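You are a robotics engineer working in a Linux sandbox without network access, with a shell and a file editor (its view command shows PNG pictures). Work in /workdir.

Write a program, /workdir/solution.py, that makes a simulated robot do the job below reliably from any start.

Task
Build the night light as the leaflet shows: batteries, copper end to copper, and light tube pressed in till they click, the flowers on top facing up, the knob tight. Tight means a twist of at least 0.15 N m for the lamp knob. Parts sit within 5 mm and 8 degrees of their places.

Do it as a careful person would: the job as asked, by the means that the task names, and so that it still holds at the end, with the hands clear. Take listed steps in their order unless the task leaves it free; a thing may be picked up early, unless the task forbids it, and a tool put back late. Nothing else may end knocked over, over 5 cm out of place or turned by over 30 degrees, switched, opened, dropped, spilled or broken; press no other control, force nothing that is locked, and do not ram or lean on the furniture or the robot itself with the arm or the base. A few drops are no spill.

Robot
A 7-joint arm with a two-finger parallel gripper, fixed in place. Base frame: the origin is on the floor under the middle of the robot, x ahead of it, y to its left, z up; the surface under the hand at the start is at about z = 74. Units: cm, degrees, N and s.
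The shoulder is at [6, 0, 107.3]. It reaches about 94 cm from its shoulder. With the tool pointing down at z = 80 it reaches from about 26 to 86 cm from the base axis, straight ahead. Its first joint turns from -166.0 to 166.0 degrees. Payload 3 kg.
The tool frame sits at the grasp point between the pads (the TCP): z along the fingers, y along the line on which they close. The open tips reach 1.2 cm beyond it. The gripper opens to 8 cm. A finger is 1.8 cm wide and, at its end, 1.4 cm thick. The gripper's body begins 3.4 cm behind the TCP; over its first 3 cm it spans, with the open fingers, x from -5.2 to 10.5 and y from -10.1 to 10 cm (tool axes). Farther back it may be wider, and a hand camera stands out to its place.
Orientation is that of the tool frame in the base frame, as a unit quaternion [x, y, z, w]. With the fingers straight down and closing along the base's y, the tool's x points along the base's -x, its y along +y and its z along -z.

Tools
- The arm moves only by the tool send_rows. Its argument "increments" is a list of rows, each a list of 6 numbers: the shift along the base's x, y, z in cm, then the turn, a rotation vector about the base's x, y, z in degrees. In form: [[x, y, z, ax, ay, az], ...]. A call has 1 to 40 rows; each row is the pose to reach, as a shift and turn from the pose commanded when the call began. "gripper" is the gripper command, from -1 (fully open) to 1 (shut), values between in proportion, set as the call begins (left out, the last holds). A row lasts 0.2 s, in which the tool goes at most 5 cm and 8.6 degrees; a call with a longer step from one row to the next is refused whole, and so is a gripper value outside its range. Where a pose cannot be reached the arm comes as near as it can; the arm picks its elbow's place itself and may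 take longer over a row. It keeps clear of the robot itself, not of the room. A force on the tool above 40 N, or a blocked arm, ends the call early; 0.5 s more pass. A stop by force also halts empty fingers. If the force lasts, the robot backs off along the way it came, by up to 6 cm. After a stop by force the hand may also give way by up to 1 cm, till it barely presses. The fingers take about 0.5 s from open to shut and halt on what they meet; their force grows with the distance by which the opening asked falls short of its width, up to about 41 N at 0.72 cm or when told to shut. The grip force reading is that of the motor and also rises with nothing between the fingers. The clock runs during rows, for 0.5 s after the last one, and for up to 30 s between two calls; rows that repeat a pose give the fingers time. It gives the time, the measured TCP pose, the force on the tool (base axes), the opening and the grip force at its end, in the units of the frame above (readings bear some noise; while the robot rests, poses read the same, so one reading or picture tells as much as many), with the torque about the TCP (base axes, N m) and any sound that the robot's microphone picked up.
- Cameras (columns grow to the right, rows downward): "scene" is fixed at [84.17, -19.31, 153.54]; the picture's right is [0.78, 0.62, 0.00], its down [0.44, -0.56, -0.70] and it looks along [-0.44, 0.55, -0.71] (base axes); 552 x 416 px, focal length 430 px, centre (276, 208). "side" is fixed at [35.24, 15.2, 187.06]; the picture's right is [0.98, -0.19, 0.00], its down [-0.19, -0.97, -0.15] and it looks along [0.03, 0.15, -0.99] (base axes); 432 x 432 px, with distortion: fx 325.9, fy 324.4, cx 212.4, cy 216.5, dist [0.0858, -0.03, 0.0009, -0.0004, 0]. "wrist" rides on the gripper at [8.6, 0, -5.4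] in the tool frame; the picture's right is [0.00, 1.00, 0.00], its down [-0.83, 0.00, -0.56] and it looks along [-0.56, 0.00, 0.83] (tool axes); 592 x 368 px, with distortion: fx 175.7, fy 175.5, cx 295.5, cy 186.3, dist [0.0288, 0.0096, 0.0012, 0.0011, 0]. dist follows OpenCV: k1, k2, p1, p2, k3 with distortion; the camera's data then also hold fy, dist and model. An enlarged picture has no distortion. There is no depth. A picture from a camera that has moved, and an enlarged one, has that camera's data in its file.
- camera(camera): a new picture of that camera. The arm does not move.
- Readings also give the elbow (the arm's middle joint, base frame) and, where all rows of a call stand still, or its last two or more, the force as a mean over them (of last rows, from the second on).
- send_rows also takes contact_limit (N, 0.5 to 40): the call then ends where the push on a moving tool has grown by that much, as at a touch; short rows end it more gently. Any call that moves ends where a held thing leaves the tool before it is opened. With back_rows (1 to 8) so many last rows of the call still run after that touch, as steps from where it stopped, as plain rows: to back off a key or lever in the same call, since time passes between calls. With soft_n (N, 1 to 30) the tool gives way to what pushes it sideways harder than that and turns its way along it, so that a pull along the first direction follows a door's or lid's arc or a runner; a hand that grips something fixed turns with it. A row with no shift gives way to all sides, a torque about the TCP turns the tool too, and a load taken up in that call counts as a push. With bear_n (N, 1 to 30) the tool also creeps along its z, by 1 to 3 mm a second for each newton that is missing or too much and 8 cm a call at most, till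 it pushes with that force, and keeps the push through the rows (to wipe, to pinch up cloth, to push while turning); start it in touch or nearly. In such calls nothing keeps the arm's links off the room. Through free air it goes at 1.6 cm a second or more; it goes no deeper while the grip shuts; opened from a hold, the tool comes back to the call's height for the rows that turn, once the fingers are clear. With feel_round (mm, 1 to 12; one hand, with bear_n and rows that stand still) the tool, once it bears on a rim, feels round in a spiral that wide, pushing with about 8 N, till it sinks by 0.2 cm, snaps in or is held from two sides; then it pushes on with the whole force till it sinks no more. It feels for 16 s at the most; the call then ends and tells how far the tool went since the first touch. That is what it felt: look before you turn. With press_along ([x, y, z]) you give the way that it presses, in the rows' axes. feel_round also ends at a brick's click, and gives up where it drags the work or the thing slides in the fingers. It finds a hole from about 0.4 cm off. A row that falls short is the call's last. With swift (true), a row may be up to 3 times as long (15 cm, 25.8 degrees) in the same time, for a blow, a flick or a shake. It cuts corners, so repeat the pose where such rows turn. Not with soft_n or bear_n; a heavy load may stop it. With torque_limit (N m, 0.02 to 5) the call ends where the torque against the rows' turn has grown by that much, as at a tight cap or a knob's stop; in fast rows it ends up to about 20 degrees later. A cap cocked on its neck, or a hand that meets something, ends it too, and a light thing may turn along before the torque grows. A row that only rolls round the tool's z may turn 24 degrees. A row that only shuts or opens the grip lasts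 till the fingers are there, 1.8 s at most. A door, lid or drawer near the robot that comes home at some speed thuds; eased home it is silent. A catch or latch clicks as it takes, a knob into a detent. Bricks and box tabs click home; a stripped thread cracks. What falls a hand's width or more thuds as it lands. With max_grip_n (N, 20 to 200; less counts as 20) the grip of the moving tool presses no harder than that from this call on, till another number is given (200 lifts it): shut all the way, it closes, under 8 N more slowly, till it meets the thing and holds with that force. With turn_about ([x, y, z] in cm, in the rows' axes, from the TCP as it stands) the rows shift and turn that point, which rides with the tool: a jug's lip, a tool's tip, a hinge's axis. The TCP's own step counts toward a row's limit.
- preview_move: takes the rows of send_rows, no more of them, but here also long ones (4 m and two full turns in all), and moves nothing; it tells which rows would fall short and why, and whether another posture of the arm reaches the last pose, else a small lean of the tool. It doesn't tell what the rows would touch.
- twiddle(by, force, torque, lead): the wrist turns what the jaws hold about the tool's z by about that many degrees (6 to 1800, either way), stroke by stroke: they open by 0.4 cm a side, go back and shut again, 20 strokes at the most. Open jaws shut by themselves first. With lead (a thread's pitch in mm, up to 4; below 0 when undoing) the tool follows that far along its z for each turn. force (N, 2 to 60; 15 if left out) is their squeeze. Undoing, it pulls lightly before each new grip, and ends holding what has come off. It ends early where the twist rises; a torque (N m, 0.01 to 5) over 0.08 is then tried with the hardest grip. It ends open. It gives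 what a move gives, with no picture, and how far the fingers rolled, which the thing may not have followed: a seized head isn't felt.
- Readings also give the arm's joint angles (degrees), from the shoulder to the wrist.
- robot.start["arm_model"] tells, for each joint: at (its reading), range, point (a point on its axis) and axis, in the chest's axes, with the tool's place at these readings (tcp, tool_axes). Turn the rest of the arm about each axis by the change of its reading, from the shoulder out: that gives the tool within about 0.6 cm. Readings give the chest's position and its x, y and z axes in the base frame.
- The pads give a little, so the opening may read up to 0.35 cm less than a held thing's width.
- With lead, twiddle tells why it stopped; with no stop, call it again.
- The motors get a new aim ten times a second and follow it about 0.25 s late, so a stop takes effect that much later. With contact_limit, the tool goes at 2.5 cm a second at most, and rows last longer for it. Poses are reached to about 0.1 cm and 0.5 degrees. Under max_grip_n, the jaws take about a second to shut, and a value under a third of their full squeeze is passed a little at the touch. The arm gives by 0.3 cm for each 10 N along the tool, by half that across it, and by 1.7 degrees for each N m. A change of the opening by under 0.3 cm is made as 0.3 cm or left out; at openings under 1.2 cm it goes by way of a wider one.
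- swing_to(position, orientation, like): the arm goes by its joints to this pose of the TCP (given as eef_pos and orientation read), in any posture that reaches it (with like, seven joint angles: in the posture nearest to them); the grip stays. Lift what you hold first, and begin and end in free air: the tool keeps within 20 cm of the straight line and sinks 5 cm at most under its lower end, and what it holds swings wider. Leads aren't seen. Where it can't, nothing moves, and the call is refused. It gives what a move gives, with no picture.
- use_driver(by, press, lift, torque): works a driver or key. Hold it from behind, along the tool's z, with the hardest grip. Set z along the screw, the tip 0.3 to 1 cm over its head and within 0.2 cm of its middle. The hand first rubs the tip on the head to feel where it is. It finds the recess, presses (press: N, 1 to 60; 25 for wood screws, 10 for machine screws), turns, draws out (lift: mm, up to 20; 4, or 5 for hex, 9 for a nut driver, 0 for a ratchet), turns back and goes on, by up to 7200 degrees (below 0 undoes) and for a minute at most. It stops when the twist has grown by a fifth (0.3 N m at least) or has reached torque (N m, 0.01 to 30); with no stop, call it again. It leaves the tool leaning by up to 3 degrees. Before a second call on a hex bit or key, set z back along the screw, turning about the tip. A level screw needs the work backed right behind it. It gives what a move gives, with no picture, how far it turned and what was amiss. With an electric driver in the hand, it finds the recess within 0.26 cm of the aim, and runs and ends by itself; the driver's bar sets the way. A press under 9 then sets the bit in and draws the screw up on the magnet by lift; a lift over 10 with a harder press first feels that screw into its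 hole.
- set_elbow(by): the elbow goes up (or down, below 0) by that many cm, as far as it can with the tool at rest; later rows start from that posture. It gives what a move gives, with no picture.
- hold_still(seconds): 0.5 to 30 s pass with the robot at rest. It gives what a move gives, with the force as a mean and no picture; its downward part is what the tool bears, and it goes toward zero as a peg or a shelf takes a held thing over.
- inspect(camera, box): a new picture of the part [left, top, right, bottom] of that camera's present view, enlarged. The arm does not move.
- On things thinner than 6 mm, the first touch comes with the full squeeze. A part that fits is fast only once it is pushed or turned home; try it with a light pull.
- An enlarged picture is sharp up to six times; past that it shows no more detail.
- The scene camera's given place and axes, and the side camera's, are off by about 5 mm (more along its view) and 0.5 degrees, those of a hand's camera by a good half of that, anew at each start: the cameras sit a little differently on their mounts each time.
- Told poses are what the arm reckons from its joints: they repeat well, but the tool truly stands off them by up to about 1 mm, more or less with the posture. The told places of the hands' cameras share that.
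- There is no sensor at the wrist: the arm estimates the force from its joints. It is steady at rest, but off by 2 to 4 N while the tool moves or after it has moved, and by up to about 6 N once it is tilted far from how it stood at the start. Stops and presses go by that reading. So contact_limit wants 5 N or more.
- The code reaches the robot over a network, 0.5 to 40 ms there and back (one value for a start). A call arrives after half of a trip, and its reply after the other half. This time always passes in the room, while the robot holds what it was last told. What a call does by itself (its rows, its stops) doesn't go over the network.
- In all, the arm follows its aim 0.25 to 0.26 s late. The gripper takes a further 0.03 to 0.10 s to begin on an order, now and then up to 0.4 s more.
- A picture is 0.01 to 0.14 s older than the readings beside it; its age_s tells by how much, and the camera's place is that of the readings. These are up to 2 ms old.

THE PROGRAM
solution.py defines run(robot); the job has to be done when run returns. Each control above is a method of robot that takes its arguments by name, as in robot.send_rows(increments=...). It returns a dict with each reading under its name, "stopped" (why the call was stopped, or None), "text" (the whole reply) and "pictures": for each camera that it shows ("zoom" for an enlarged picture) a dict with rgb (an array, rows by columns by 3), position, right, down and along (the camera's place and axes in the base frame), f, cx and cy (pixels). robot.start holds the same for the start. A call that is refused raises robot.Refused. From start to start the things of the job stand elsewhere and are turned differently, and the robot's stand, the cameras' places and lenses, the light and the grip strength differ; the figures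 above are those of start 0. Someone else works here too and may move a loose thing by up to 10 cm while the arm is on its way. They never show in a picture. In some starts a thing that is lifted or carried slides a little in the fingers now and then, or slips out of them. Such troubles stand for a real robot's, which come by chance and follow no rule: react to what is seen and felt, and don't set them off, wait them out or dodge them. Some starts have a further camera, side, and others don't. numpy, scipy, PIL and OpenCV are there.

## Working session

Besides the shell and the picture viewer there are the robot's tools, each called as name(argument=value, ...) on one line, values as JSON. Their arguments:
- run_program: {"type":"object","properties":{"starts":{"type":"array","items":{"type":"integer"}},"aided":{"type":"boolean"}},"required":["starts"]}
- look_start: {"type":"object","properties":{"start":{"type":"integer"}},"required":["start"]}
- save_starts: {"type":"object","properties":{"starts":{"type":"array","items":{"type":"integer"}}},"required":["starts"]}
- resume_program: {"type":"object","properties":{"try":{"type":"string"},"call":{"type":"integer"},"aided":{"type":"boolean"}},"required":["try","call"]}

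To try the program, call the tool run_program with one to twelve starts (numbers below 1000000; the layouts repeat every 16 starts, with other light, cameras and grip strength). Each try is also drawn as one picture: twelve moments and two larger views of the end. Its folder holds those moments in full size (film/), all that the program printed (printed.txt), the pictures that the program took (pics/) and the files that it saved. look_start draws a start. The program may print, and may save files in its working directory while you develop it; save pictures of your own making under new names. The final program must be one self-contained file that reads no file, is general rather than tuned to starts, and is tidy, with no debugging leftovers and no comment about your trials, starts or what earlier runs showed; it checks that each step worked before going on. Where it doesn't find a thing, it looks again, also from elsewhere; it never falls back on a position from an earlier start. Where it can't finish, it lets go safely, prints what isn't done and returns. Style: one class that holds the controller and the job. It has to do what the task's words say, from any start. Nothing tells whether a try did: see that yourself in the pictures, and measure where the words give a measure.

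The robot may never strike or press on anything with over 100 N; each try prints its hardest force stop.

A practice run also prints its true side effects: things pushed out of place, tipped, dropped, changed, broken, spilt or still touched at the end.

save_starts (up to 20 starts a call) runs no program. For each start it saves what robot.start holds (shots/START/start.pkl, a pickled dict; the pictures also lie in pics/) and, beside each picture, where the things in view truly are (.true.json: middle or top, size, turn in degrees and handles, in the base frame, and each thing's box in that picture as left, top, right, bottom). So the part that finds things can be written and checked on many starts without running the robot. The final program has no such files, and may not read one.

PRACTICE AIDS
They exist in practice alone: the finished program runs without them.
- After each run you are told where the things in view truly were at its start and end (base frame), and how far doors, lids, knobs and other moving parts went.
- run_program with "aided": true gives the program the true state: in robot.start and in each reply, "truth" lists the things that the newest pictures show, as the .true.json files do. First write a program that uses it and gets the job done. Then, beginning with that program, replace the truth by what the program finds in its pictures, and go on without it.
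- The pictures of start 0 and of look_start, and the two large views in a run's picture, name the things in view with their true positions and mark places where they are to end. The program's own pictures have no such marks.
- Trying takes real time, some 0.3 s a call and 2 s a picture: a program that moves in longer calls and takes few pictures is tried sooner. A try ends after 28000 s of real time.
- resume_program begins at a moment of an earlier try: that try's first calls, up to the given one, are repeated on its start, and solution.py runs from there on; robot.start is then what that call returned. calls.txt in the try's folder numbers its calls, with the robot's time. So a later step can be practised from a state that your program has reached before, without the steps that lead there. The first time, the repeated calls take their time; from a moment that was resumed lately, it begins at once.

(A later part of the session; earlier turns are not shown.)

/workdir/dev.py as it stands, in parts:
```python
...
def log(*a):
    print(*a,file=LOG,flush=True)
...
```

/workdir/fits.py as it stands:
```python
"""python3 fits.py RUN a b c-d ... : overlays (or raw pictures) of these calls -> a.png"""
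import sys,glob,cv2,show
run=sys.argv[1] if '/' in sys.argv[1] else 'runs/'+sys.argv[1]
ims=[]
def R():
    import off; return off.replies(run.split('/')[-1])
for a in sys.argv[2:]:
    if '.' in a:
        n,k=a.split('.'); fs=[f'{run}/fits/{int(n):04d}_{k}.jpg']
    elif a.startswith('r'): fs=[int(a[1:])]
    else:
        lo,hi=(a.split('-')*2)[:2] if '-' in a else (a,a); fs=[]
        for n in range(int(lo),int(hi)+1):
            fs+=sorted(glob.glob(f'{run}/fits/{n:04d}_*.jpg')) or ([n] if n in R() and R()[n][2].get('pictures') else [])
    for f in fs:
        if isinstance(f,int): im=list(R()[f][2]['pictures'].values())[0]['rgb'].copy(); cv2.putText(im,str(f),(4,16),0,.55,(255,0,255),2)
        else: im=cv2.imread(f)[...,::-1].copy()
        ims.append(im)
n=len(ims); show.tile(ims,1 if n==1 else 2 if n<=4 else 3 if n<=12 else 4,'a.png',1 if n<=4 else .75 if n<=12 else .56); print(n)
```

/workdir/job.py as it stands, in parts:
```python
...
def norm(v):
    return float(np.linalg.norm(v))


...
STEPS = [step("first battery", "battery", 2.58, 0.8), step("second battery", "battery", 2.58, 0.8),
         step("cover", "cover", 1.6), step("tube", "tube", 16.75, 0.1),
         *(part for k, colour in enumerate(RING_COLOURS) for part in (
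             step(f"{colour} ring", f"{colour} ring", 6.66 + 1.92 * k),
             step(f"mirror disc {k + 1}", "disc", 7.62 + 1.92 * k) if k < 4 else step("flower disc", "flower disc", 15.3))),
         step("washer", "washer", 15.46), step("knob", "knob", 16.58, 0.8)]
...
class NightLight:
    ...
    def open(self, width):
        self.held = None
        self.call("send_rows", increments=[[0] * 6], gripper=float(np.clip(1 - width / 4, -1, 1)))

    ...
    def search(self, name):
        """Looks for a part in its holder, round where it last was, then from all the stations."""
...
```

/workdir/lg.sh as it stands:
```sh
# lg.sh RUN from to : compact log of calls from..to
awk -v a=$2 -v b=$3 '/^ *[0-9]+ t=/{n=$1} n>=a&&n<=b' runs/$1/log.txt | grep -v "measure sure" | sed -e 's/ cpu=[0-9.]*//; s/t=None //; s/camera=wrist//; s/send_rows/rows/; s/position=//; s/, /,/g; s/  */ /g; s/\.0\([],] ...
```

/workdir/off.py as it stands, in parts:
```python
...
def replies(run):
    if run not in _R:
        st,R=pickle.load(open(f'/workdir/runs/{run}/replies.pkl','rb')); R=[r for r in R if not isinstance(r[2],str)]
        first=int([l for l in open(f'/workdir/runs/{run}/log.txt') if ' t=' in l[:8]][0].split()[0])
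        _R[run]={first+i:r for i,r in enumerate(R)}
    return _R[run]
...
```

```bash
cd /workdir; grep -n "===\|!!!" runs/029_start47/log.txt | head -12; ls runs/029_start47; cat runs/029_start47/printed.txt; sh lg.sh 029_start47 0 130 190 | grep -v "fit[0-9]" | head -150
```

```text
112:=== do first battery (state 40)
185:=== do second battery (state 85)
240:=== do cover (state 122)
281:=== do tube (state 147)
328:=== do red ring (state 176)
370:=== do mirror disc 1 (state 202)
413:=== do orange ring (state 232)
456:=== do mirror disc 2 (state 259)
496:=== do yellow ring (state 286)
539:=== do mirror disc 3 (state 313)
579:=== do green ring (state 340)
622:=== do mirror disc 4 (state 367)
calls.txt
film
film.png
fits
job_used.py
log.txt
pics
printed.txt
replies.pkl
solution.py
state
The night light is built.
calls 500 time 769.8
 1 t=1.0 rows n=1 to=[0,0,0,0,0,0] gripper=-1.0 -> p=[39.21,10,103.5] F=[-0.1,0.2,-0.1] w=7.99 
 2 t=2.7 swing_to [44.8,31.5,108] like=[39,-8,-0,127,0,62,0] -> p=[44.77,31.64,107.95] F=[1,1.7,-0.4] w=7.99 
 3 camera 
 4 camera 
 5 inspect 
 6 t=4.4 swing_to [44.8,31.5,108] like=[39,-8,-0,127,0,62,0] -> p=[44.75,31.54,107.96] F=[0.1,1.6,-0.1] w=7.99 
 7 camera 
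 8 inspect 
 9 t=6.5 swing_to [38.6,37.9,108] like=[49,-8,-0,127,0,62,0] -> p=[38.58,37.91,107.98] F=[0,1.4,-0.5] w=7.99 
 10 camera 
 11 t=10.0 swing_to [52.6,18.1,108] like=[21,-8,-0,127,0,62,0] -> p=[52.58,18.07,107.97] F=[0.2,0.2,0.6] w=7.99 
 12 camera 
 13 t=11.8 swing_to [61.2,10.5,107.2] like=[11,2,0,115,0,62,0] -> p=[61.21,10.46,107.18] F=[-0.4,0.6,1.7] w=7.99 
 14 inspect 
 remember mirror disc 1 [67.14 6.31 81.02] axis [-0.71 -0.71 -0. ] | ERR [ 0.04 -0.19 -0.18] truth yaw -45.0 tilt 90
 remember mirror disc 2 [71.11 10.26 81.03] axis [-0.71 -0.71 -0. ] | ERR [ 0.01 -0.14 -0.17] truth yaw -45.0 tilt 90
 remember mirror disc 3 [75.08 14.21 81.04] axis [-0.71 -0.71 -0. ] | ERR [-0.02 -0.19 -0.16] truth yaw -45.0 tilt 90
 remember mirror disc 4 [79.05 18.16 81.04] axis [-0.71 -0.71 -0. ] | ERR [-0.05 -0.14 -0.16] truth yaw -45.0 tilt 90
 remember flower disc [83.02 22.1 81.05] axis [-0.71 -0.71 -0. ] | ERR [-0.08 -0.1 -0.15] truth yaw -45.0 tilt 90
 15 t=14.3 swing_to [52.6,18.1,108] like=[21,-8,-0,127,0,62,0] -> p=[52.56,18.12,107.96] F=[0.3,2.2,1.1] w=7.99 
 16 camera 
 17 inspect 
 18 inspect 
 19 inspect 
 20 inspect 
 21 inspect 
 22 inspect 
 23 inspect 
 24 inspect 
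 25 inspect 
 26 inspect 
 remember red ring [58.43 18.43 75.48] axis [-0. -0. 1.] | ERR [ 0.13 -0.07 -0.22] truth yaw -148.0 tilt 0
 27 inspect 
 remember orange ring [75.27 38.66 75.14] axis [-0. -0. 1.] | ERR [ 0.47 0.16 -0.56] truth yaw 147.0 tilt 0
 28 inspect 
 remember yellow ring [61.62 14.99 75.6 ] axis [-0. 0. 1.] | ERR [ 0.02 -0.11 -0.1 ] truth yaw -127.0 tilt 0
 29 inspect 
 remember green ring [67.63 22.66 75.37] axis [0. 0. 1.] | ERR [ 0.23 -0.04 -0.33] truth yaw 32.0 tilt 0
 30 inspect 
 remember blue ring [65.55 18.09 75.46] axis [-0. -0. 1.] | ERR [ 0.15 -0.11 -0.24] truth yaw -35.0 tilt 0
 31 inspect 
 32 t=28.9 swing_to [17,48.7,108] like=[77,-8,-0,127,0,62,0] -> p=[17.03,48.77,108.03] F=[1.2,2.4,0.5] w=7.99 
 33 camera 
 34 inspect 
 remember first battery [32.51 65.88 75.36] axis [-0.66 0.75 0. ] | ERR [ 0.15 -0.07 -0.14] truth yaw 41.0 tilt 0
 35 inspect 
 remember second battery [19.04 53.89 75.56] axis [-1. 0.03 -0.01] | ERR [ 0.1 -0.11 0.06] truth yaw 89.0 tilt 0
 36 inspect 
 remember cover [14.97 76.72 74.75] axis [0. 0. 1.] | ERR [ 0.07 -0.08 -0.03] truth yaw -15.0 tilt 0
 37 inspect 
 38 inspect 
 remember tube [26.01 57.02 87.53] axis [0. 0. 1.] | ERR [ 0.01 -0.08 0.03] truth yaw -48.0 tilt 0
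 39 inspect 
 remember washer [17.83 63.86 75.67] axis [-0. -0. 1.] | ERR [ 0.03 -0.04 -0.23] truth yaw -48.0 tilt 0
 40 inspect 
 remember knob [26.56 64.77 75.05] axis [-0. -0. 1.]
=== do first battery (state 40)
 41 t=34.7 rows n=1 to=[0,0,0,0,0,0] gripper=-0.67 -> p=[17.02,48.77,108.04] F=[1.2,2.5,0.5] w=6.7 
 42 t=39.6 swing_to [32.5,65.9,85.3] like=[68,43,0,87,0,49,-153] -> p=[32.53,65.88,85.28] F=[-0.9,0.4,0.6] w=6.7 
 43 inspect 
 remember first battery [32.51 65.84 75.64] axis [-0.65 0.76 -0.02] | ERR [ 0.15 -0.1 0.14] truth yaw 41.0 tilt 0
 44 t=41.2 rows n=1 to=[-0.11,0.09,-0.21,-0.34,-0.44,-0.4] -> p=[32.45,65.91,85.1] F=[0.3,1.6,1.1] w=6.7 
 45 t=42.3 rows n=3 to=[0,0.03,-5.03,-0.4,0.03,-0.26] -> p=[32.4,65.98,80.07] F=[0.8,0.6,1.3] w=6.7 
 46 inspect 
 47 t=43.5 rows n=2 to=[0.03,0,5.51,0.22,0.02,0.21] -> p=[32.46,65.99,85.63] F=[1.1,1.1,1.3] w=6.7 
 48 t=48.5 swing_to [28.6,56.1,97.5] like=[68,16,0,113,0,52,0] -> p=[28.54,56.11,97.48] F=[0.5,1.4,0.3] w=6.7 
 49 camera 
 50 inspect 
 remember first battery [36.26 70.78 75.54] axis [ 0.53 0.84 -0.02] | ERR [-0.07 -0.27 0.04] truth yaw 147.0 tilt 117
 51 t=50.2 rows n=1 to=[0,0,0,0,0,0] gripper=-0.67 -> p=[28.55,56.11,97.48] F=[0.4,1.2,0.3] w=6.7 
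 52 t=53.6 swing_to [36.3,70.9,85.5] like=[67,57,0,62,0,61,-81] -> p=[36.29,70.86,85.47] F=[-0.2,1.4,1.3] w=6.7 
 53 inspect 
 remember first battery [36.33 70.79 75.63] axis [ 0.53 0.85 -0.02] | ERR [ 0. -0.26 0.13] truth yaw 147.0 tilt 117
 54 t=55.2 rows n=1 to=[0.04,0.08,-0.4,0.03,-0.22,-0.07] -> p=[36.34,70.99,85.11] F=[0.8,2.1,0.1] w=6.7 
 55 t=56.3 rows n=3 to=[-0.03,-0.09,-5.04,0.08,0.36,0.15] -> p=[36.37,70.89,80.09] F=[0.4,1.9,0.4] w=6.7 
 56 inspect 
 remember first battery [36.34 70.77 75.61] axis [ 0.53 0.85 -0.01] | ERR [ 0. -0.28 0.11] truth yaw 147.0 tilt 117
 57 t=57.2 rows n=1 to=[-0.04,0.02,-1.33,0.03,-0.22,0.04] -> p=[36.36,70.92,78.75] F=[0.1,1.3,1.3] w=6.7 
 58 t=58.9 rows n=6 to=[-0.04,-0.03,-2.19,0.03,-0.22,0.04] contact_limit=6 -> p=[36.27,70.82,76.5] F=[0.2,1.2,1.3] w=6.7 
 59 t=60.3 rows n=1 to=[0,0,0,0,0,0] gripper=1.0 max_grip_n=200 -> p=[36.25,70.83,76.5] F=[-0.1,1.1,1.4] w=4.97 
 60 t=61.9 rows n=5 to=[0,0,3,0,0,0] -> p=[36.27,70.85,79.54] F=[-0.1,0.3,0.4] w=4.97 
 61 t=62.7 rows n=1 to=[0,0,3,0,0,0] -> p=[36.26,70.82,82.49] F=[0.2,1.9,1.2] w=4.97 
 62 t=65.2 swing_to [53,49.7,84.9] like=[47,39,0,95,0,46,-78] -> p=[53,49.65,84.85] F=[1.5,1.8,1] w=4.97 
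 63 inspect 
 held first battery moved 0.12 in_hand [-0.05 0.01 0.97] axis [ 0. -1. -0.01] | ERR [-0.04 -0.15 -0.02] truth yaw 126.0 tilt 117
 64 inspect 
 lamp ok [51.07 52.34 74.02] yaw -55.3 tilt 0.00 | ERR [-0.03 -0.06 -2.68] truth yaw -55.0 tilt 0
 65 t=66.5 rows n=2 to=[-0.01,0.09,-2.49,-0.56,0.47,0.24] -> p=[53.03,49.75,82.45] F=[-0.6,0.9,0.9] w=4.97 
 66 t=67.4 rows n=2 to=[-0.04,-0.01,-2.99,-0.1,-0.15,0.65] -> p=[52.96,49.75,79.45] F=[0.4,2.1,0] w=4.97 
 67 t=69.4 rows n=7 to=[0,0,-0.27,0,0,0] -> p=[52.94,49.72,79.1] F=[0.8,1.8,-0.2] w=4.97 
 68 t=71.3 rows n=7 to=[0,0,-0.27,0,0,0] -> p=[52.97,49.78,78.83] F=[0,0.9,-0.1] w=4.97 
 69 t=73.2 rows n=7 to=[0,0,-0.27,0,0,0] -> p=[52.94,49.72,78.57] F=[0.5,0.2,-0.4] w=4.97 
 70 t=75.1 rows n=7 to=[0,0,-0.27,0,0,0] -> p=[52.97,49.69,78.32] F=[-0.3,1.1,0.2] w=4.97 
 lowered True sway 0.15 left 0.76 release 0.80 entry 3.60
 71 t=76.0 rows n=1 to=[0,0,0,0,0,0] gripper=-0.52 -> p=[52.97,49.69,78.32] F=[-0.2,1,0.3] w=6.07 
 72 t=77.2 rows n=3 to=[0,0,5.69,0,0,0] -> p=[52.9,49.7,84.01] F=[-0.5,2,0.3] w=6.07 
 73 inspect 
 74 t=78.1 rows n=1 to=[0.03,-0.04,-0.51,0.26,0.04,-0.37] -> p=[53,49.71,83.52] F=[0.2,0.7,1.6] w=6.07 
 75 t=79.0 rows n=1 to=[0,0,0,0,0,0] gripper=1.0 max_grip_n=200 -> p=[53.01,49.7,83.52] F=[0.3,0.7,1.6] w=0.0 
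 76 t=80.1 rows n=3 to=[-0.08,-0.04,-4.02,-0.36,0.11,0.14] -> p=[52.92,49.7,79.45] F=[0,1.9,1] w=0.0 
 77 t=81.0 rows n=2 to=[0,0,-0.25,0,0,0] -> p=[52.92,49.67,79.2] F=[0.2,1.7,0.9] w=0.0 
 78 t=82.0 rows n=2 to=[0,0,-0.25,0,0,0] -> p=[52.9,49.73,79.09] F=[1.1,2,2.3] w=0.0 
 79 t=82.9 rows n=2 to=[0,0,-0.25,0,0,0] -> p=[52.93,49.68,78.98] F=[-0.1,-0.7,5.2] w=0.0 
 80 t=83.8 rows n=2 to=[0,0,-0.25,0,0,0] -> p=[52.94,49.66,78.9] F=[0,-1.1,7.7] w=0.0 
 81 t=84.7 rows n=2 to=[0,0,-0.25,0,0,0] -> p=[52.94,49.67,78.54] F=[0.2,0.4,6.6] w=0.0 heard: snap
 82 t=85.4 rows n=1 to=[0,0,0.22,0,0,0] -> p=[52.94,49.67,78.54] F=[-0.3,1.2,3.1] w=0.0 
 83 t=86.6 rows n=3 to=[0,0,5.48,0,0,0] -> p=[52.87,49.6,83.92] F=[1.1,1.4,1] w=0.0 
 84 t=87.5 rows n=1 to=[0,0,0,0,0,0] gripper=0.69 -> p=[52.88,49.68,83.91] F=[1,1.8,0.9] w=1.2 
 85 inspect 
=== do second battery (state 85)
 86 t=89.0 rows n=1 to=[0,0,0,0,0,0] gripper=-0.67 -> p=[52.88,49.68,83.91] F=[0.9,1.4,0.9] w=6.7 
 87 t=91.8 swing_to [17.6,46,91] like=[75,0,3,153,17,9,-27] -> p=[17.64,45.93,91.04] F=[-0.4,3,1.3] w=6.7 
 88 t=93.0 swing_to [18.9,50.8,85] like=[74,16,4,143,23,3,-33] -> p=[18.83,50.82,85.06] F=[-1.6,0.1,1.1] w=6.7 
 89 inspect 
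 remember second battery [19.04 54.04 75.46] axis [-1. 0.04 -0.02] | ERR [ 0.1 -0.07 -0.04] truth yaw 89.0 tilt 9
 90 t=94.3 rows n=1 to=[0.02,0.37,-0.57,-0.08,-0.29,-0.3] -> p=[18.9,51.17,84.46] F=[-1.7,0.8,1.3] w=6.7 
 91 t=95.4 rows n=3 to=[0.05,1.56,-4.73,0.02,0.21,0.19] -> p=[18.91,52.79,79.7] F=[-0.7,-0.1,0.8] w=6.7 
 92 inspect 
 remember second battery [19.08 53.96 75.52] axis [-1. 0.04 -0.01] | ERR [ 0.14 -0.15 0.02] truth yaw 89.0 tilt 9
 93 t=96.2 rows n=1 to=[0.08,0.3,-1.17,0.02,0.21,0.19] -> p=[19,52.99,78.54] F=[0.5,1.2,0.7] w=6.7 
 94 t=98.2 rows n=6 to=[0.04,0.77,-2.1,-0.07,-0.3,-0.22] contact_limit=6 -> p=[19.09,53.77,76.62] F=[-0.7,1.7,1.7] w=6.7 stopped in row 6: the force on the tool changed by as much as was ask
 95 t=99.7 rows n=1 to=[0,0,0,0,0,0] gripper=1.0 max_grip_n=200 -> p=[19.09,53.77,76.63] F=[-1.1,1.2,1.1] w=4.97 
 96 t=101.2 rows n=5 to=[0,0,3,0,0,0] -> p=[19.02,53.74,79.6] F=[-0.2,0.7,0.4] w=4.97 
 97 t=101.9 rows n=1 to=[0,0,3,0,0,0] -> p=[19.06,53.71,82.59] F=[-0.6,0.9,0.9] w=4.97 
 98 t=103.7 swing_to [19,53.7,94.6] like=[78,6,-1,138,9,19,-20] -> p=[19.02,53.66,94.56] F=[-0.8,2,-0.7] w=4.97 
 99 t=107.3 swing_to [49.2,54.9,85.3] like=[51,41,-0,91,3,47,105] -> p=[49.26,54.94,85.38] F=[-1.2,0.9,0.7] w=4.97 
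 100 inspect 
 held second battery moved 0.11 in_hand [-0.02 -0. 1.17] axis [ 0. 1. -0.01] | ERR [-0.03 -0.17 0.06] truth yaw -54.0 tilt 29
 101 inspect 
 lamp ok [51.13 52.24 74.01] yaw -55.2 tilt 0.00 | ERR [ 0.03 -0.16 -2.69] truth yaw -55.0 tilt 0
 102 t=108.5 rows n=2 to=[0.04,0.08,-2.87,-0.21,1.17,-0.26] -> p=[49.22,55.02,82.43] F=[0.6,1.4,0.9] w=4.97 
 103 t=109.5 rows n=2 to=[0.08,-0,-2.82,0.18,-0.08,0.07] -> p=[49.37,55.04,79.66] F=[0,2.3,0.9] w=4.97 
 104 t=111.4 rows n=7 to=[0,0,-0.29,0,0,0] -> p=[49.34,55.02,79.33] F=[-0.3,1.6,0.2] w=4.97 
 105 t=113.3 rows n=7 to=[0,0,-0.29,0,0,0] -> p=[49.38,54.98,79.07] F=[0.6,0.7,0.6] w=4.97 
 106 t=115.2 rows n=7 to=[0,0,-0.29,0,0,0] -> p=[49.33,55.01,78.77] F=[-0.7,0.9,1] w=4.97 
 107 t=117.2 rows n=7 to=[0,0,-0.29,0,0,0] -> p=[49.33,55.01,78.53] F=[-0.8,-0.2,-0.2] w=4.97 
 lowered True sway 0.15 left 0.82 release 0.80 entry 3.60
 108 t=117.9 rows n=1 to=[0,0,0,0,0,0] gripper=-0.52 -> p=[49.34,55.02,78.54] F=[0.2,0.8,-0.2] w=6.07 
 109 t=119.0 rows n=3 to=[0,0,5.42,0,0,0] -> p=[49.32,55.02,83.88] F=[-0.2,1.4,0.6] w=6.07 
 110 inspect 
 111 t=120.1 rows n=1 to=[-0.06,-0.02,-0.4,0.08,-0.02,0.07] -> p=[49.26,55.08,83.48] F=[-0.4,1.7,0.8] w=6.07 
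 112 t=121.0 rows n=1 to=[0,0,0,0,0,0] gripper=1.0 max_grip_n=200 -> p=[49.3,55.01,83.53] F=[-0.7,2.1,1.6] w=0.0 
 113 t=122.1 rows n=3 to=[-0.04,-0.01,-4.05,0.08,-0.02,0.07] -> p=[49.29,55.02,79.51] F=[0.1,1.5,0.3] w=0.0 
 114 t=123.0 rows n=2 to=[0,0,-0.25,0,0,0] -> p=[49.31,55,79.21] F=[0.2,2.2,0.5] w=0.0 
 115 t=124.0 rows n=2 to=[0,0,-0.25,0,0,0] -> p=[49.3,55.02,79.08] F=[-1.1,1.5,1.6] w=0.0 
 116 t=124.9 rows n=2 to=[0,0,-0.25,0,0,0] -> p=[49.28,55.04,78.94] F=[-1.9,0.1,5.3] w=0.0 
 117 t=125.8 rows n=2 to=[0,0,-0.25,0,0,0] -> p=[49.27,55.06,78.9] F=[-2.5,-1,8.1] w=0.0 
 118 t=126.7 rows n=2 to=[0,0,-0.25,0,0,0] -> p=[49.29,55.05,78.52] F=[-2.3,0.3,7.5] w=0.0 heard: snap
 119 t=127.5 rows n=1 to=[0,0,0.29,0,0,0] -> p=[49.25,54.97,78.53] F=[-0.9,2.4,1.5] w=0.0 
 120 t=128.7 rows n=3 to=[0,0,5.47,0,0,0] -> p=[49.26,55.01,83.97] F=[-1.7,1.5,0.4] w=0.0 
```

```bash
cd /workdir; export OMP_NUM_THREADS=1; python3 -c "
import off
R=off.replies('029_start47')
for n in (63,73,85,100,110,122):
    print(n,[(t['name'],t['centre'],t['yaw'],t['tilt']) for t in R[n][2].get('truth',[]) if 'batter' in t['name'] or 'foot' in t['name']])
"; python3 fits.py 029_start47 r85 r122
```

```text
63 [('lamp foot', [51.1, 52.4, 76.7], -55.0, 0), ('battery cover', [14.9, 76.8, 76.7], -15.0, 0), ('lamp battery', [19.0, 54.1, 75.5], 89.0, 9), ('lamp battery', [53.0, 49.7, 83.9], 126.0, 117)]
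73 [('lamp foot', [51.1, 52.4, 76.7], -55.0, 0), ('battery cover', [14.9, 76.8, 76.7], -15.0, 0), ('lamp battery', [19.0, 54.1, 75.5], 89.0, 9), ('lamp battery', [52.9, 49.7, 77.2], 126.0, 117)]
85 [('lamp foot', [51.1, 52.4, 76.7], -55.0, 0), ('battery cover', [14.9, 76.8, 76.7], -15.0, 0), ('lamp battery', [19.0, 54.1, 75.5], 89.0, 9), ('lamp battery', [53.0, 49.7, 76.6], 125.0, 120)]
100 [('lamp foot', [51.1, 52.4, 76.7], -55.0, 0), ('battery cover', [15.0, 76.8, 76.7], -15.0, 0), ('lamp battery', [49.2, 55.0, 84.2], -54.0, 29), ('lamp battery', [53.0, 49.7, 76.6], 125.0, 120)]
110 [('lamp foot', [51.1, 52.4, 76.7], -55.0, 0), ('battery cover', [15.0, 76.8, 76.7], -15.0, 0), ('lamp battery', [49.2, 55.1, 77.2], -54.0, 29), ('lamp battery', [53.0, 49.7, 76.6], 125.0, 120)]
122 [('lamp foot', [51.1, 52.4, 76.7], -55.0, 0), ('battery cover', [15.0, 76.8, 76.7], -15.0, 0), ('lamp battery', [49.2, 55.1, 76.6], -55.0, 30), ('lamp battery', [53.0, 49.7, 76.6], 125.0, 119)]
2
```

View /workdir/a.png

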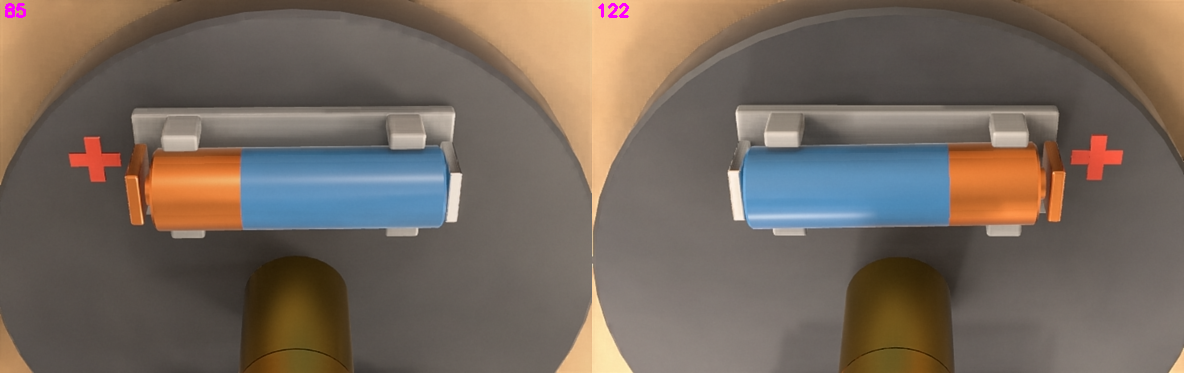

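```bash
cd /workdir; grep -n "===\|!!!" runs/029_start45/log.txt; cat runs/029_start45/printed.txt; n=$(grep "=== do tube" runs/029_start45/log.txt | head -1 | sed 's/.*state //; s/)//'); awk -v a=$((n+12)) -v b=$((n+50)) '/^ *[0-9]+ t=/{n=$1} n>=a&&n<=b' runs/029_start45/log.txt | cut -c1-170
```

```text
115:=== do first battery (state 41)
143:!!! first battery it cannot be placed as it is held
144:=== recover (state 55)
156:=== do first battery (state 64)
209:=== do second battery (state 99)
266:=== do cover (state 138)
310:=== do tube (state 165)
358:!!! tube it does not sit in its place
359:=== recover (state 194)
362:=== do tube (state 196)
370:!!! tube it does not sit in its place
371:=== recover (state 199)
373:=== do tube (state 200)
870:!!! tube the hand does not get to where it can take it
871:=== recover (state 426)
873:=== do tube (state 427)
1395:!!! tube the hand does not get to where it can take it
1396:=== recover (state 660)
1398:=== do tube (state 661)
1916:!!! tube the hand does not get to where it can take it
1917:=== recover (state 892)
1919:=== do tube (state 893)
2419:!!! tube the hand does not get to where it can take it
2420:=== recover (state 1120)
2422:=== do tube (state 1121)
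2930:!!! tube the hand does not get to where it can take it
2931:=== recover (state 1348)
first battery: it cannot be placed as it is held
tube: it does not sit in its place
tube: it does not sit in its place
tube: the hand does not get to where it can take it
tube: the hand does not get to where it can take it
tube: the hand does not get to where it can take it
tube: the hand does not get to where it can take it
tube: the hand does not get to where it can take it
Not done: tube, red ring, mirror disc 1, orange ring, mirror disc 2, yellow ring, mirror disc 3, green ring, mirror disc 4, blue ring, flower disc, washer, knob.
calls 1350 time 1644.6
 177 t=243.5 cpu=0.7 swing_to position=[55.7, 51.5, 93.4] like=[46.0, 38.0, 0.0, 84.0, 0.0, 58.0, 3.0] -> p=[55.76, 51.44, 93.36] F=[-1.1, 0.9, -0.7] w=1.33  
 178 t=None cpu=0.0 inspect camera=wrist box=[127.0, 110.0, 462.0, 318.0]
       fit0 measure_held score 0.68 at [55.67 51.41 93.38] axis [-0.02 -0.01 -1.  ]
       fit1 measure_held score 0.68 at [55.67 51.42 93.37] axis [-0.02 -0.01 -1.  ]
     held tube moved 0.19 in_hand [-0.05 -0.01 -2.49] axis [-0.02 -0.   -1.  ] | ERR [-0.08 -0.01 -0.06] truth yaw -79.0 tilt 0
 179 t=None cpu=1.7 inspect camera=wrist box=[204.0, 96.0, 385.0, 209.0]
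       fit0 measure_lamp score 0.67 at [55.65 51.51 73.96] axis [-0. -0.  1.]
     lamp ok [55.65 51.51 73.96] yaw -146.6 tilt 0.00 | ERR [-0.25  0.01 -2.74] truth yaw -147.0 tilt 0
 180 t=246.5 cpu=0.1 send_rows n=2 to=[0.0, 0.06, -2.84, 0.49, -0.99, 0.09] -> p=[55.74, 51.57, 90.57] F=[-0.7, 0.7, -0.3] w=1.33  
 181 t=247.2 cpu=0.0 send_rows n=1 to=[0.02, -0.07, -0.95, 0.13, 0.22, -0.01] -> p=[55.76, 51.49, 89.59] F=[-0.7, 0.7, 0.0] w=1.33  
 182 t=249.1 cpu=0.0 send_rows n=7 to=[0.0, 0.0, -0.29, 0.0, 0.0, 0.0] -> p=[55.72, 51.46, 89.32] F=[-0.2, 0.9, -0.4] w=1.33  
 183 t=251.1 cpu=0.0 send_rows n=7 to=[0.0, 0.0, -0.29, 0.0, 0.0, 0.0] -> p=[55.76, 51.49, 89.02] F=[0.1, 1.2, -0.3] w=1.33  
 184 t=253.0 cpu=0.0 send_rows n=7 to=[0.0, 0.0, -0.29, 0.0, 0.0, 0.0] -> p=[55.76, 51.48, 88.73] F=[0.2, 2.4, 0.0] w=1.33  
 185 t=254.9 cpu=0.0 send_rows n=7 to=[0.0, 0.0, -0.29, 0.0, 0.0, 0.0] -> p=[55.79, 51.44, 88.43] F=[-0.1, 0.7, 0.7] w=1.33  
 186 t=255.6 cpu=0.0 send_rows n=1 to=[-0.03, 0.06, -0.16, -0.21, -0.16, -0.01] contact_limit=6 -> p=[55.73, 51.5, 88.38] F=[0.6, 0.1, 2.8] w=1.33  
     lowered True sway 0.15 left 0.21 release 0.10 entry 1.15
 187 t=256.5 cpu=0.0 send_rows n=2 to=[0.0, 0.0, -0.25, 0.0, 0.0, 0.0] -> p=[55.74, 51.51, 88.36] F=[0.1, -0.4, 6.6] w=1.33  
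 188 t=257.5 cpu=0.0 send_rows n=2 to=[0.0, 0.0, -0.25, 0.0, 0.0, 0.0] -> p=[55.76, 51.53, 88.35] F=[-0.4, -1.1, 10.0] w=1.33  
 189 t=258.4 cpu=0.0 send_rows n=2 to=[0.0, 0.0, -0.25, 0.0, 0.0, 0.0] -> p=[55.83, 51.59, 88.35] F=[-0.2, -1.3, 14.1] w=1.33  
 190 t=259.3 cpu=0.0 send_rows n=2 to=[0.0, 0.0, -0.25, 0.0, 0.0, 0.0] -> p=[55.92, 51.59, 88.26] F=[1.1, -1.2, 14.6] w=1.33  heard: snap
 191 t=260.0 cpu=0.0 send_rows n=1 to=[0.0, 0.0, 0.47, 0.0, 0.0, 0.0] -> p=[55.92, 51.59, 88.26] F=[3.7, 0.4, 7.5] w=1.33  
 192 t=262.3 cpu=0.0 send_rows n=1 to=[0, 0, 0, 0, 0, 0] gripper=0.39 -> p=[55.97, 51.62, 88.24] F=[0.8, -0.7, -0.4] w=2.42  
 193 t=263.6 cpu=0.0 send_rows n=4 to=[0.0, 0.0, 6.93, 0.0, 0.0, 0.0] -> p=[55.68, 51.5, 94.67] F=[-0.2, 0.3, -1.1] w=2.42  
 194 t=None cpu=0.0 inspect camera=wrist box=[184.0, 100.0, 405.0, 237.0]
       fit0 measure score 0.76 at [55.98 51.71 90.54] axis [0.02 0.01 1.  ]
       measure sure 0.76
!!! tube it does not sit in its place
=== recover (state 194)
 195 t=264.7 cpu=0.2 send_rows n=1 to=[0, 0, 0, 0, 0, 0] gripper=0.12 -> p=[55.69, 51.5, 94.69] F=[-0.1, 0.1, -0.6] w=3.53  
 196 t=265.5 cpu=0.0 send_rows n=1 to=[0.0, 0.0, 0.51, 0.0, 0.0, 0.0] -> p=[55.69, 51.5, 95.2] F=[-0.5, 0.3, 0.1] w=3.53  
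=== do tube (state 196)
 197 t=None cpu=0.0 inspect camera=wrist box=[187.0, 99.0, 403.0, 233.0]
       fit0 measure score 0.76 at [55.97 51.68 90.55] axis [0.02 0.01 1.  ]
       measure sure 0.76
 198 t=266.6 cpu=0.2 send_rows n=1 to=[0, 0, 0, 0, 0, 0] gripper=-0.16 -> p=[55.69, 51.51, 95.19] F=[-0.5, 0.3, 0.3] w=4.62  
 199 t=None cpu=0.0 inspect camera=wrist box=[187.0, 99.0, 403.0, 233.0]
       fit0 measure score 0.76 at [55.98 51.7  90.53] axis [0.02 0.01 1.  ]
       measure sure 0.76
!!! tube it does not sit in its place
=== recover (state 199)
 200 t=267.8 cpu=0.2 send_rows n=1 to=[0, 0, 0, 0, 0, 0] gripper=-0.43 -> p=[55.7, 51.51, 95.2] F=[-0.5, 0.3, 0.2] w=5.74  
=== do tube (state 200)
 201 t=None cpu=0.0 inspect camera=wrist box=[187.0, 99.0, 403.0, 233.0]
       fit0 measure score 0.76 at [55.98 51.7  90.53] axis [0.02 0.01 1.  ]
       measure sure 0.76
 202 t=270.3 cpu=0.8 swing_to position=[26.0, 53.7, 103.5] like=[70.0, 6.0, 0.0, 116.0, 0.0, 58.0, 0.0] -> p=[25.98, 53.78, 103.51] F=[0.5, -0.4, 0.6] w=5.74  
 203 t=None cpu=0.0 inspect camera=wrist box=[216.0, 118.0, 373.0, 215.0]
       fit0 measure score 0.08 at [28.25 59.53 87.46] axis [-0.01 -0.02  1.  ]
       measure sure 0.02
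 204 t=273.0 cpu=0.7 swing_to position=[30.6, 53.9, 103.5] like=[65.0, 9.0, 0.0, 112.0, 0.0, 59.0, -49.0] -> p=[30.62, 53.9, 103.54] F=[0.3, 0.6, -0.3] w=5.74  
 205 t=None cpu=0.0 inspect camera=wrist box=[216.0, 118.0, 372.0, 215.0]
       fit0 measure score 0.13 at [28.28 59.18 87.51] axis [-0.    0.01  1.  ]
       measure sure 0.03
 206 t=276.1 cpu=0.8 swing_to position=[55.0, 9.6, 108.0] like=[11.0, -8.0, 0.0, 127.0, -0.0, 61.0, 0.0] -> p=[55.01, 9.52, 108.0] F=[-0.4, 1.4, 0.9] w=5.74  
 207 t=None cpu=0.0 camera camera=wrist
 208 t=None cpu=0.3 inspect camera=wrist box=[237.0, 83.0, 504.0, 249.0]
       fit0 measure score 0.15 at [57.64 23.33 87.47] axis [0.   0.03 1.  ]
       measure sure 0.15
 209 t=None cpu=0.2 inspect camera=wrist box=[349.0, 115.0, 592.0, 266.0]
       fit0 measure score 0.34 at [56.89 57.23 87.62] axis [0.   0.02 1.  ]
       measure sure 0.34
       fit1 measure score 0.43 at [56.5  55.35 87.8 ] axis [0.01 0.02 1.  ]
       measure sure 0.43
 210 t=279.7 cpu=0.6 swing_to position=[40.7, 36.0, 108.0] like=[46.0, -8.0, 0.0, 127.0, -0.0, 61.0, 0.0] -> p=[40.71, 35.92, 108.0] F=[0.0, 1.3, 0.0] w=5.74  
 211 t=None cpu=0.0 camera camera=wrist
 212 t=None cpu=0.3 inspect camera=wrist box=[75.0, 79.0, 346.0, 247.0]
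       fit0 measure score 0.22 at [54.14 29.48 87.6 ] axis [-0.02 -0.03  1.  ]
       measure sure 0.22
 213 t=None cpu=0.1 inspect camera=wrist box=[197.0, 181.0, 392.0, 302.0]
       fit0 measure score 0.45 at [58.41 54.24 87.83] axis [0.07 0.05 1.  ]
       measure sure 0.45
 214 t=282.1 cpu=0.4 swing_to position=[18.0, 48.5, 108.0] like=[76.0, -8.0, 0.0, 127.0, -0.0, 61.0, 0.0] -> p=[18.03, 48.43, 108.02] F=[0.9, 0.9, -0.5] w=5.74  
 215 t=None cpu=0.0 camera camera=wrist
```

```bash
cd /workdir; export OMP_NUM_THREADS=1; cat > seatstat.py <<'E'
import sys,re,glob,pickle,collections
from off import *
S=collections.defaultdict(list)
for d in sorted(sum((glob.glob(f'runs/{p}*') for p in sys.argv[1:]),[])):
    L=open(d+'/log.txt').read().split('\n')
    for i,l in enumerate(L):
        m=re.match(r'=== do (.*) \(state (\d+)\)',l)
        if not m or 'measure sure' not in L[i-1] or '!!!' in L[i-1]: continue
        st=pickle.load(open(f'{d}/state/{m[2]}.pkl','rb'))
        if not st['built']: continue
        part=STEPS[len(st['built'])-1]
        at=np.array(re.search(r'at \[(.*?)\]',L[i-2])[1].split(),float); sc=float(re.search(r'score (\S+)',L[i-2])[1])
        seat=st['lamp']@st['built'][-1]
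        S[part.name].append((float(L[i-1].split()[-1]),sc,norm((at-seat[:3,3])[:2]),at[2]-seat[2,3],d[-2:]))
for k,v in S.items():
    a=np.array([x[:4] for x in v]); print(f'{k:15s} n={len(v)} sure min {np.sort(a[:,0])[:3]} med {np.median(a[:,0]):.2f} xy max {np.sort(a[:,2])[-3:]} z {a[:,3].min():.2f} {np.median(a[:,3]):.2f} {a[:,3].max():.2f}')
E
python3 seatstat.py 024 025 029
```

```text
first battery   n=30 sure min [0.61 0.63 0.63] med 0.71 xy max [0.24 0.24 0.25] z -0.05 0.12 0.30
second battery  n=28 sure min [0.51 0.55 0.64] med 0.70 xy max [0.18 0.24 0.25] z -0.06 0.18 0.31
cover           n=26 sure min [0.79 0.79 0.8 ] med 0.87 xy max [0.09 0.11 0.11] z -0.02 0.04 0.11
tube            n=25 sure min [0.75 0.75 0.76] med 0.82 xy max [0.18 0.26 0.3 ] z -0.17 -0.04 0.06
red ring        n=24 sure min [0.52 0.57 0.57] med 0.60 xy max [0.08 0.1  0.12] z -0.25 -0.10 -0.01
mirror disc 1   n=24 sure min [0.75 0.75 0.75] med 0.76 xy max [0.21 0.23 0.24] z -0.17 -0.13 -0.08
orange ring     n=24 sure min [0.42 0.6  0.61] med 0.64 xy max [0.13 0.14 0.16] z -0.02 0.11 0.22
mirror disc 2   n=24 sure min [0.65 0.66 0.66] med 0.71 xy max [0.14 0.15 0.16] z -0.17 -0.10 0.02
yellow ring     n=24 sure min [0.63 0.63 0.63] med 0.66 xy max [0.12 0.13 0.14] z 0.00 0.12 0.24
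mirror disc 3   n=24 sure min [0.66 0.66 0.66] med 0.72 xy max [0.11 0.13 0.15] z -0.14 -0.03 0.06
green ring      n=23 sure min [0.57 0.58 0.58] med 0.67 xy max [0.11 0.12 0.12] z -0.07 0.09 0.16
mirror disc 4   n=22 sure min [0.67 0.68 0.68] med 0.76 xy max [0.12 0.12 0.17] z -0.15 -0.01 0.09
blue ring       n=22 sure min [0.62 0.63 0.63] med 0.66 xy max [0.1  0.11 0.11] z 0.08 0.13 0.20
flower disc     n=22 sure min [0.58 0.72 0.72] med 0.79 xy max [0.1  0.14 0.15] z -0.07 -0.01 0.06
washer          n=22 sure min [0.56 0.57 0.57] med 0.60 xy max [0.11 0.11 0.12] z -0.06 0.06 0.14
```

```bash
cd /workdir; for r in 029_start41 029_start42; do cat runs/$r/printed.txt; grep -n "===\|!!!" runs/$r/log.txt | tr '\n' ';' | cut -c1-1500; echo; done; sh lg.sh 029_start45 41 66 200
```

```text
mirror disc 2: it does not show clearly in the fingers
green ring: the hand does not get where it should
green ring: there is no way to take it
green ring: there is no way to take it
The night light is built.
calls 694 time 1163.4
118:=== do first battery (state 47);172:=== do second battery (state 83);234:=== do cover (state 123);307:=== do tube (state 170);355:=== do red ring (state 199);398:=== do mirror disc 1 (state 226);447:=== do orange ring (state 262);491:=== do mirror disc 2 (state 290);542:!!! mirror disc 2 it does not show clearly in the fingers;543:=== recover (state 321);563:=== do mirror disc 2 (state 338);609:=== do yellow ring (state 371);652:=== do mirror disc 3 (state 398);693:=== do green ring (state 426);776:!!! green ring the hand does not get where it should;777:=== recover (state 491);801:=== do green ring (state 512);802:!!! green ring there is no way to take it;803:=== recover (state 512);806:=== do green ring (state 514);813:!!! green ring there is no way to take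 it;814:=== recover (state 517);816:=== do green ring (state 518);863:=== do mirror disc 4 (state 546);910:=== do blue ring (state 580);958:=== do flower disc (state 612);997:=== do washer (state 638);1040:=== do knob (state 664);1085:=== recover (state 692);

first battery: it did not click
first battery: it does not show clearly in the fingers
green ring: it slipped out of the fingers
The night light is built.
calls 611 time 977.1
138:=== do first battery (state 60);189:!!! first battery it did not click;190:=== recover (state 94);192:=== do first battery (state 95);224:!!! first battery it does not show clearly in the fingers;225:=== recover (state 112);239:=== do first battery (state 123);292:=== do second battery (state 158);349:=== do cover (state 197);391:=== do tube (state 223);466:=== do red ring (state 266);508:=== do mirror disc 1 (state 292);548:=== do orange ring (state 319);591:=== do mirror disc 2 (state 346);639:=== do yellow ring (state 381);680:=== do mirror disc 3 (state 406);720:=== do green ring (state 433);743:!!! green ring it slipped out of the fingers;744:=== recover (state 447);746:=== do green ring (state 448);794:=== do mirror disc 4 (state 477);835:=== do blue ring (state 505);878:=== do flower disc (state 532);916:=== do washer (state 557);958:=== do knob (state 583);1001:=== recover (state 609);

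 41 inspect 
 fit0 measure score 0.80 at [30.39 75.06 74.75] axis [-0. -0.02 1. ]
 remember knob [30.39 75.06 74.75] axis [-0. -0. 1.]
=== do first battery (state 41)
 42 t=46.1 rows n=1 to=[0,0,0,0,0,0] gripper=-0.8 -> p=[19.74,48.04,108.01] F=[1.2,-0.9,-1.7] w=7.19 
 43 t=48.9 swing_to [23.4,66.9,84.8] like=[80,47,0,80,-21,65,-48] -> p=[23.42,66.88,84.7] F=[-1.6,-0.8,-2.3] w=7.19 
 44 inspect 
 fit0 measure score 0.73 at [24.85 63.19 75.64] axis [-0.69 0.72 -0.03]
 fit1 measure score 0.73 at [24.85 63.19 75.63] axis [-0.69 0.72 -0.03]
 remember first battery [24.85 63.19 75.64] axis [-0.69 0.72 -0.03] | ERR [-0. -0.15 0.14] truth yaw 44.0 tilt 0
 45 t=64.8 rows n=1 to=[0,0,0,0,0,0] gripper=0.45 -> p=[23.42,66.89,84.73] F=[-1.6,-0.8,-2.2] w=2.26 
 46 t=66.5 swing_to [27.2,65.9,85.4] like=[70,53,-0,68,8,78,-66] -> p=[27.2,65.85,85.4] F=[0.3,0.2,-1.1] w=2.26 
 47 inspect 
 fit0 measure score 0.72 at [24.97 63.17 75.73] axis [-0.71 0.7 -0.06]
 fit1 measure score 0.72 at [24.97 63.17 75.73] axis [-0.71 0.7 -0.06]
 remember first battery [24.97 63.17 75.73] axis [-0.71 0.7 -0.06] | ERR [ 0.12 -0.17 0.23] truth yaw 44.0 tilt 0
 48 t=74.4 rows n=1 to=[-0.16,0.1,-0.46,-1.32,-1.39,1.18] -> p=[27.09,65.92,84.99] F=[-0.2,-1.2,0.8] w=2.26 
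 49 t=75.5 rows n=3 to=[-1.07,-1.37,-4.74,0.03,0.15,0.3] -> p=[25.98,64.55,80.17] F=[0.1,0.6,0.8] w=2.26 
 50 inspect 
 fit0 measure score 0.78 at [24.92 63.2 75.7 ] axis [-0.7 0.71 -0.02]
 remember first battery [24.92 63.2 75.7 ] axis [-0.7 0.71 -0.02] | ERR [ 0.06 -0.15 0.2 ] truth yaw 44.0 tilt 0
 51 t=76.3 rows n=1 to=[-0.21,-0.38,-1.23,-0.04,0.33,-0.24] -> p=[25.81,64.2,79.03] F=[-0.2,-0.7,0.2] w=2.26 
 52 t=78.0 rows n=6 to=[-0.48,-0.65,-2.15,0.22,-0.28,-0.24] contact_limit=6 -> p=[25.27,63.57,76.83] F=[0.1,1.2,0.1] w=2.26 
 53 t=78.9 rows n=1 to=[0,0,0,0,0,0] gripper=1.0 max_grip_n=200 -> p=[25.34,63.51,76.81] F=[-0.6,1.6,-0.1] w=1.21 
 54 t=80.5 rows n=5 to=[0,0,3,0,0,0] -> p=[25.3,63.52,79.79] F=[0.2,1.2,-0.5] w=1.21 
 55 t=81.3 rows n=1 to=[0,0,3,0,0,0] -> p=[25.28,63.6,82.89] F=[-1.4,0.2,0.3] w=1.21 
!!! first battery it cannot be placed as it is held
=== recover (state 55)
 56 t=83.1 rows n=6 to=[0,0,11.25,0,0,0] -> p=[25.33,63.5,94.07] F=[-0.9,1.1,-0.8] w=1.21 
 57 t=86.0 swing_to [36.6,31.6,108] like=[46,-19,0,138,-0,61,0] -> p=[36.55,31.55,107.97] F=[-0.1,1.6,-0.1] w=1.21 
 58 camera 
 59 t=89.5 swing_to [33.7,34.3,83] like=[51,12,-0,145,-3,28,-81] -> p=[33.65,34.31,82.99] F=[-0.8,0.6,-0.7] w=1.21 
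 60 t=90.4 rows n=2 to=[0.17,0.05,-3.82,0.01,0.11,-0.09] -> p=[33.84,34.43,79.14] F=[0.1,1.5,-0.5] w=1.21 
 61 t=91.4 rows n=2 to=[-0.02,-0.07,-2.87,-0.09,0.15,-0.09] -> p=[33.81,34.31,76.29] F=[0,0.1,0.3] w=1.21 
 62 t=93.4 rows n=7 to=[0,0,-0.32,0,0,0] -> p=[33.88,34.26,76.09] F=[-0.7,-0.1,1.7] w=1.21 
 lowered True sway 0.15 left 0.12 release 0.00 entry 2.00
 remember first battery [33.68 34.19 74.7 ] axis [-0.71 0.71 0. ] | ERR [-0.17 -0.05 0. ] truth yaw 44.0 tilt 14
 63 t=94.3 rows n=1 to=[0,0,0,0,0,0] gripper=0.42 -> p=[33.84,34.34,75.98] F=[-1.8,2,-1] w=2.33 
 64 t=95.4 rows n=3 to=[0,0,5.32,0,0,0] -> p=[33.83,34.3,81.28] F=[-0.7,-0.1,-0.3] w=2.33 
=== do first battery (state 64)
 65 t=97.0 rows n=1 to=[0,0,0,0,0,0] gripper=-0.67 -> p=[33.85,34.31,81.28] F=[-0.6,-0.1,-0.2] w=6.67 
 66 t=100.3 swing_to [33.7,34.2,84.6] like=[51,8,0,149,0,23,6] -> p=[33.66,34.21,84.68] F=[-0.2,2.1,-0.5] w=6.67 
```

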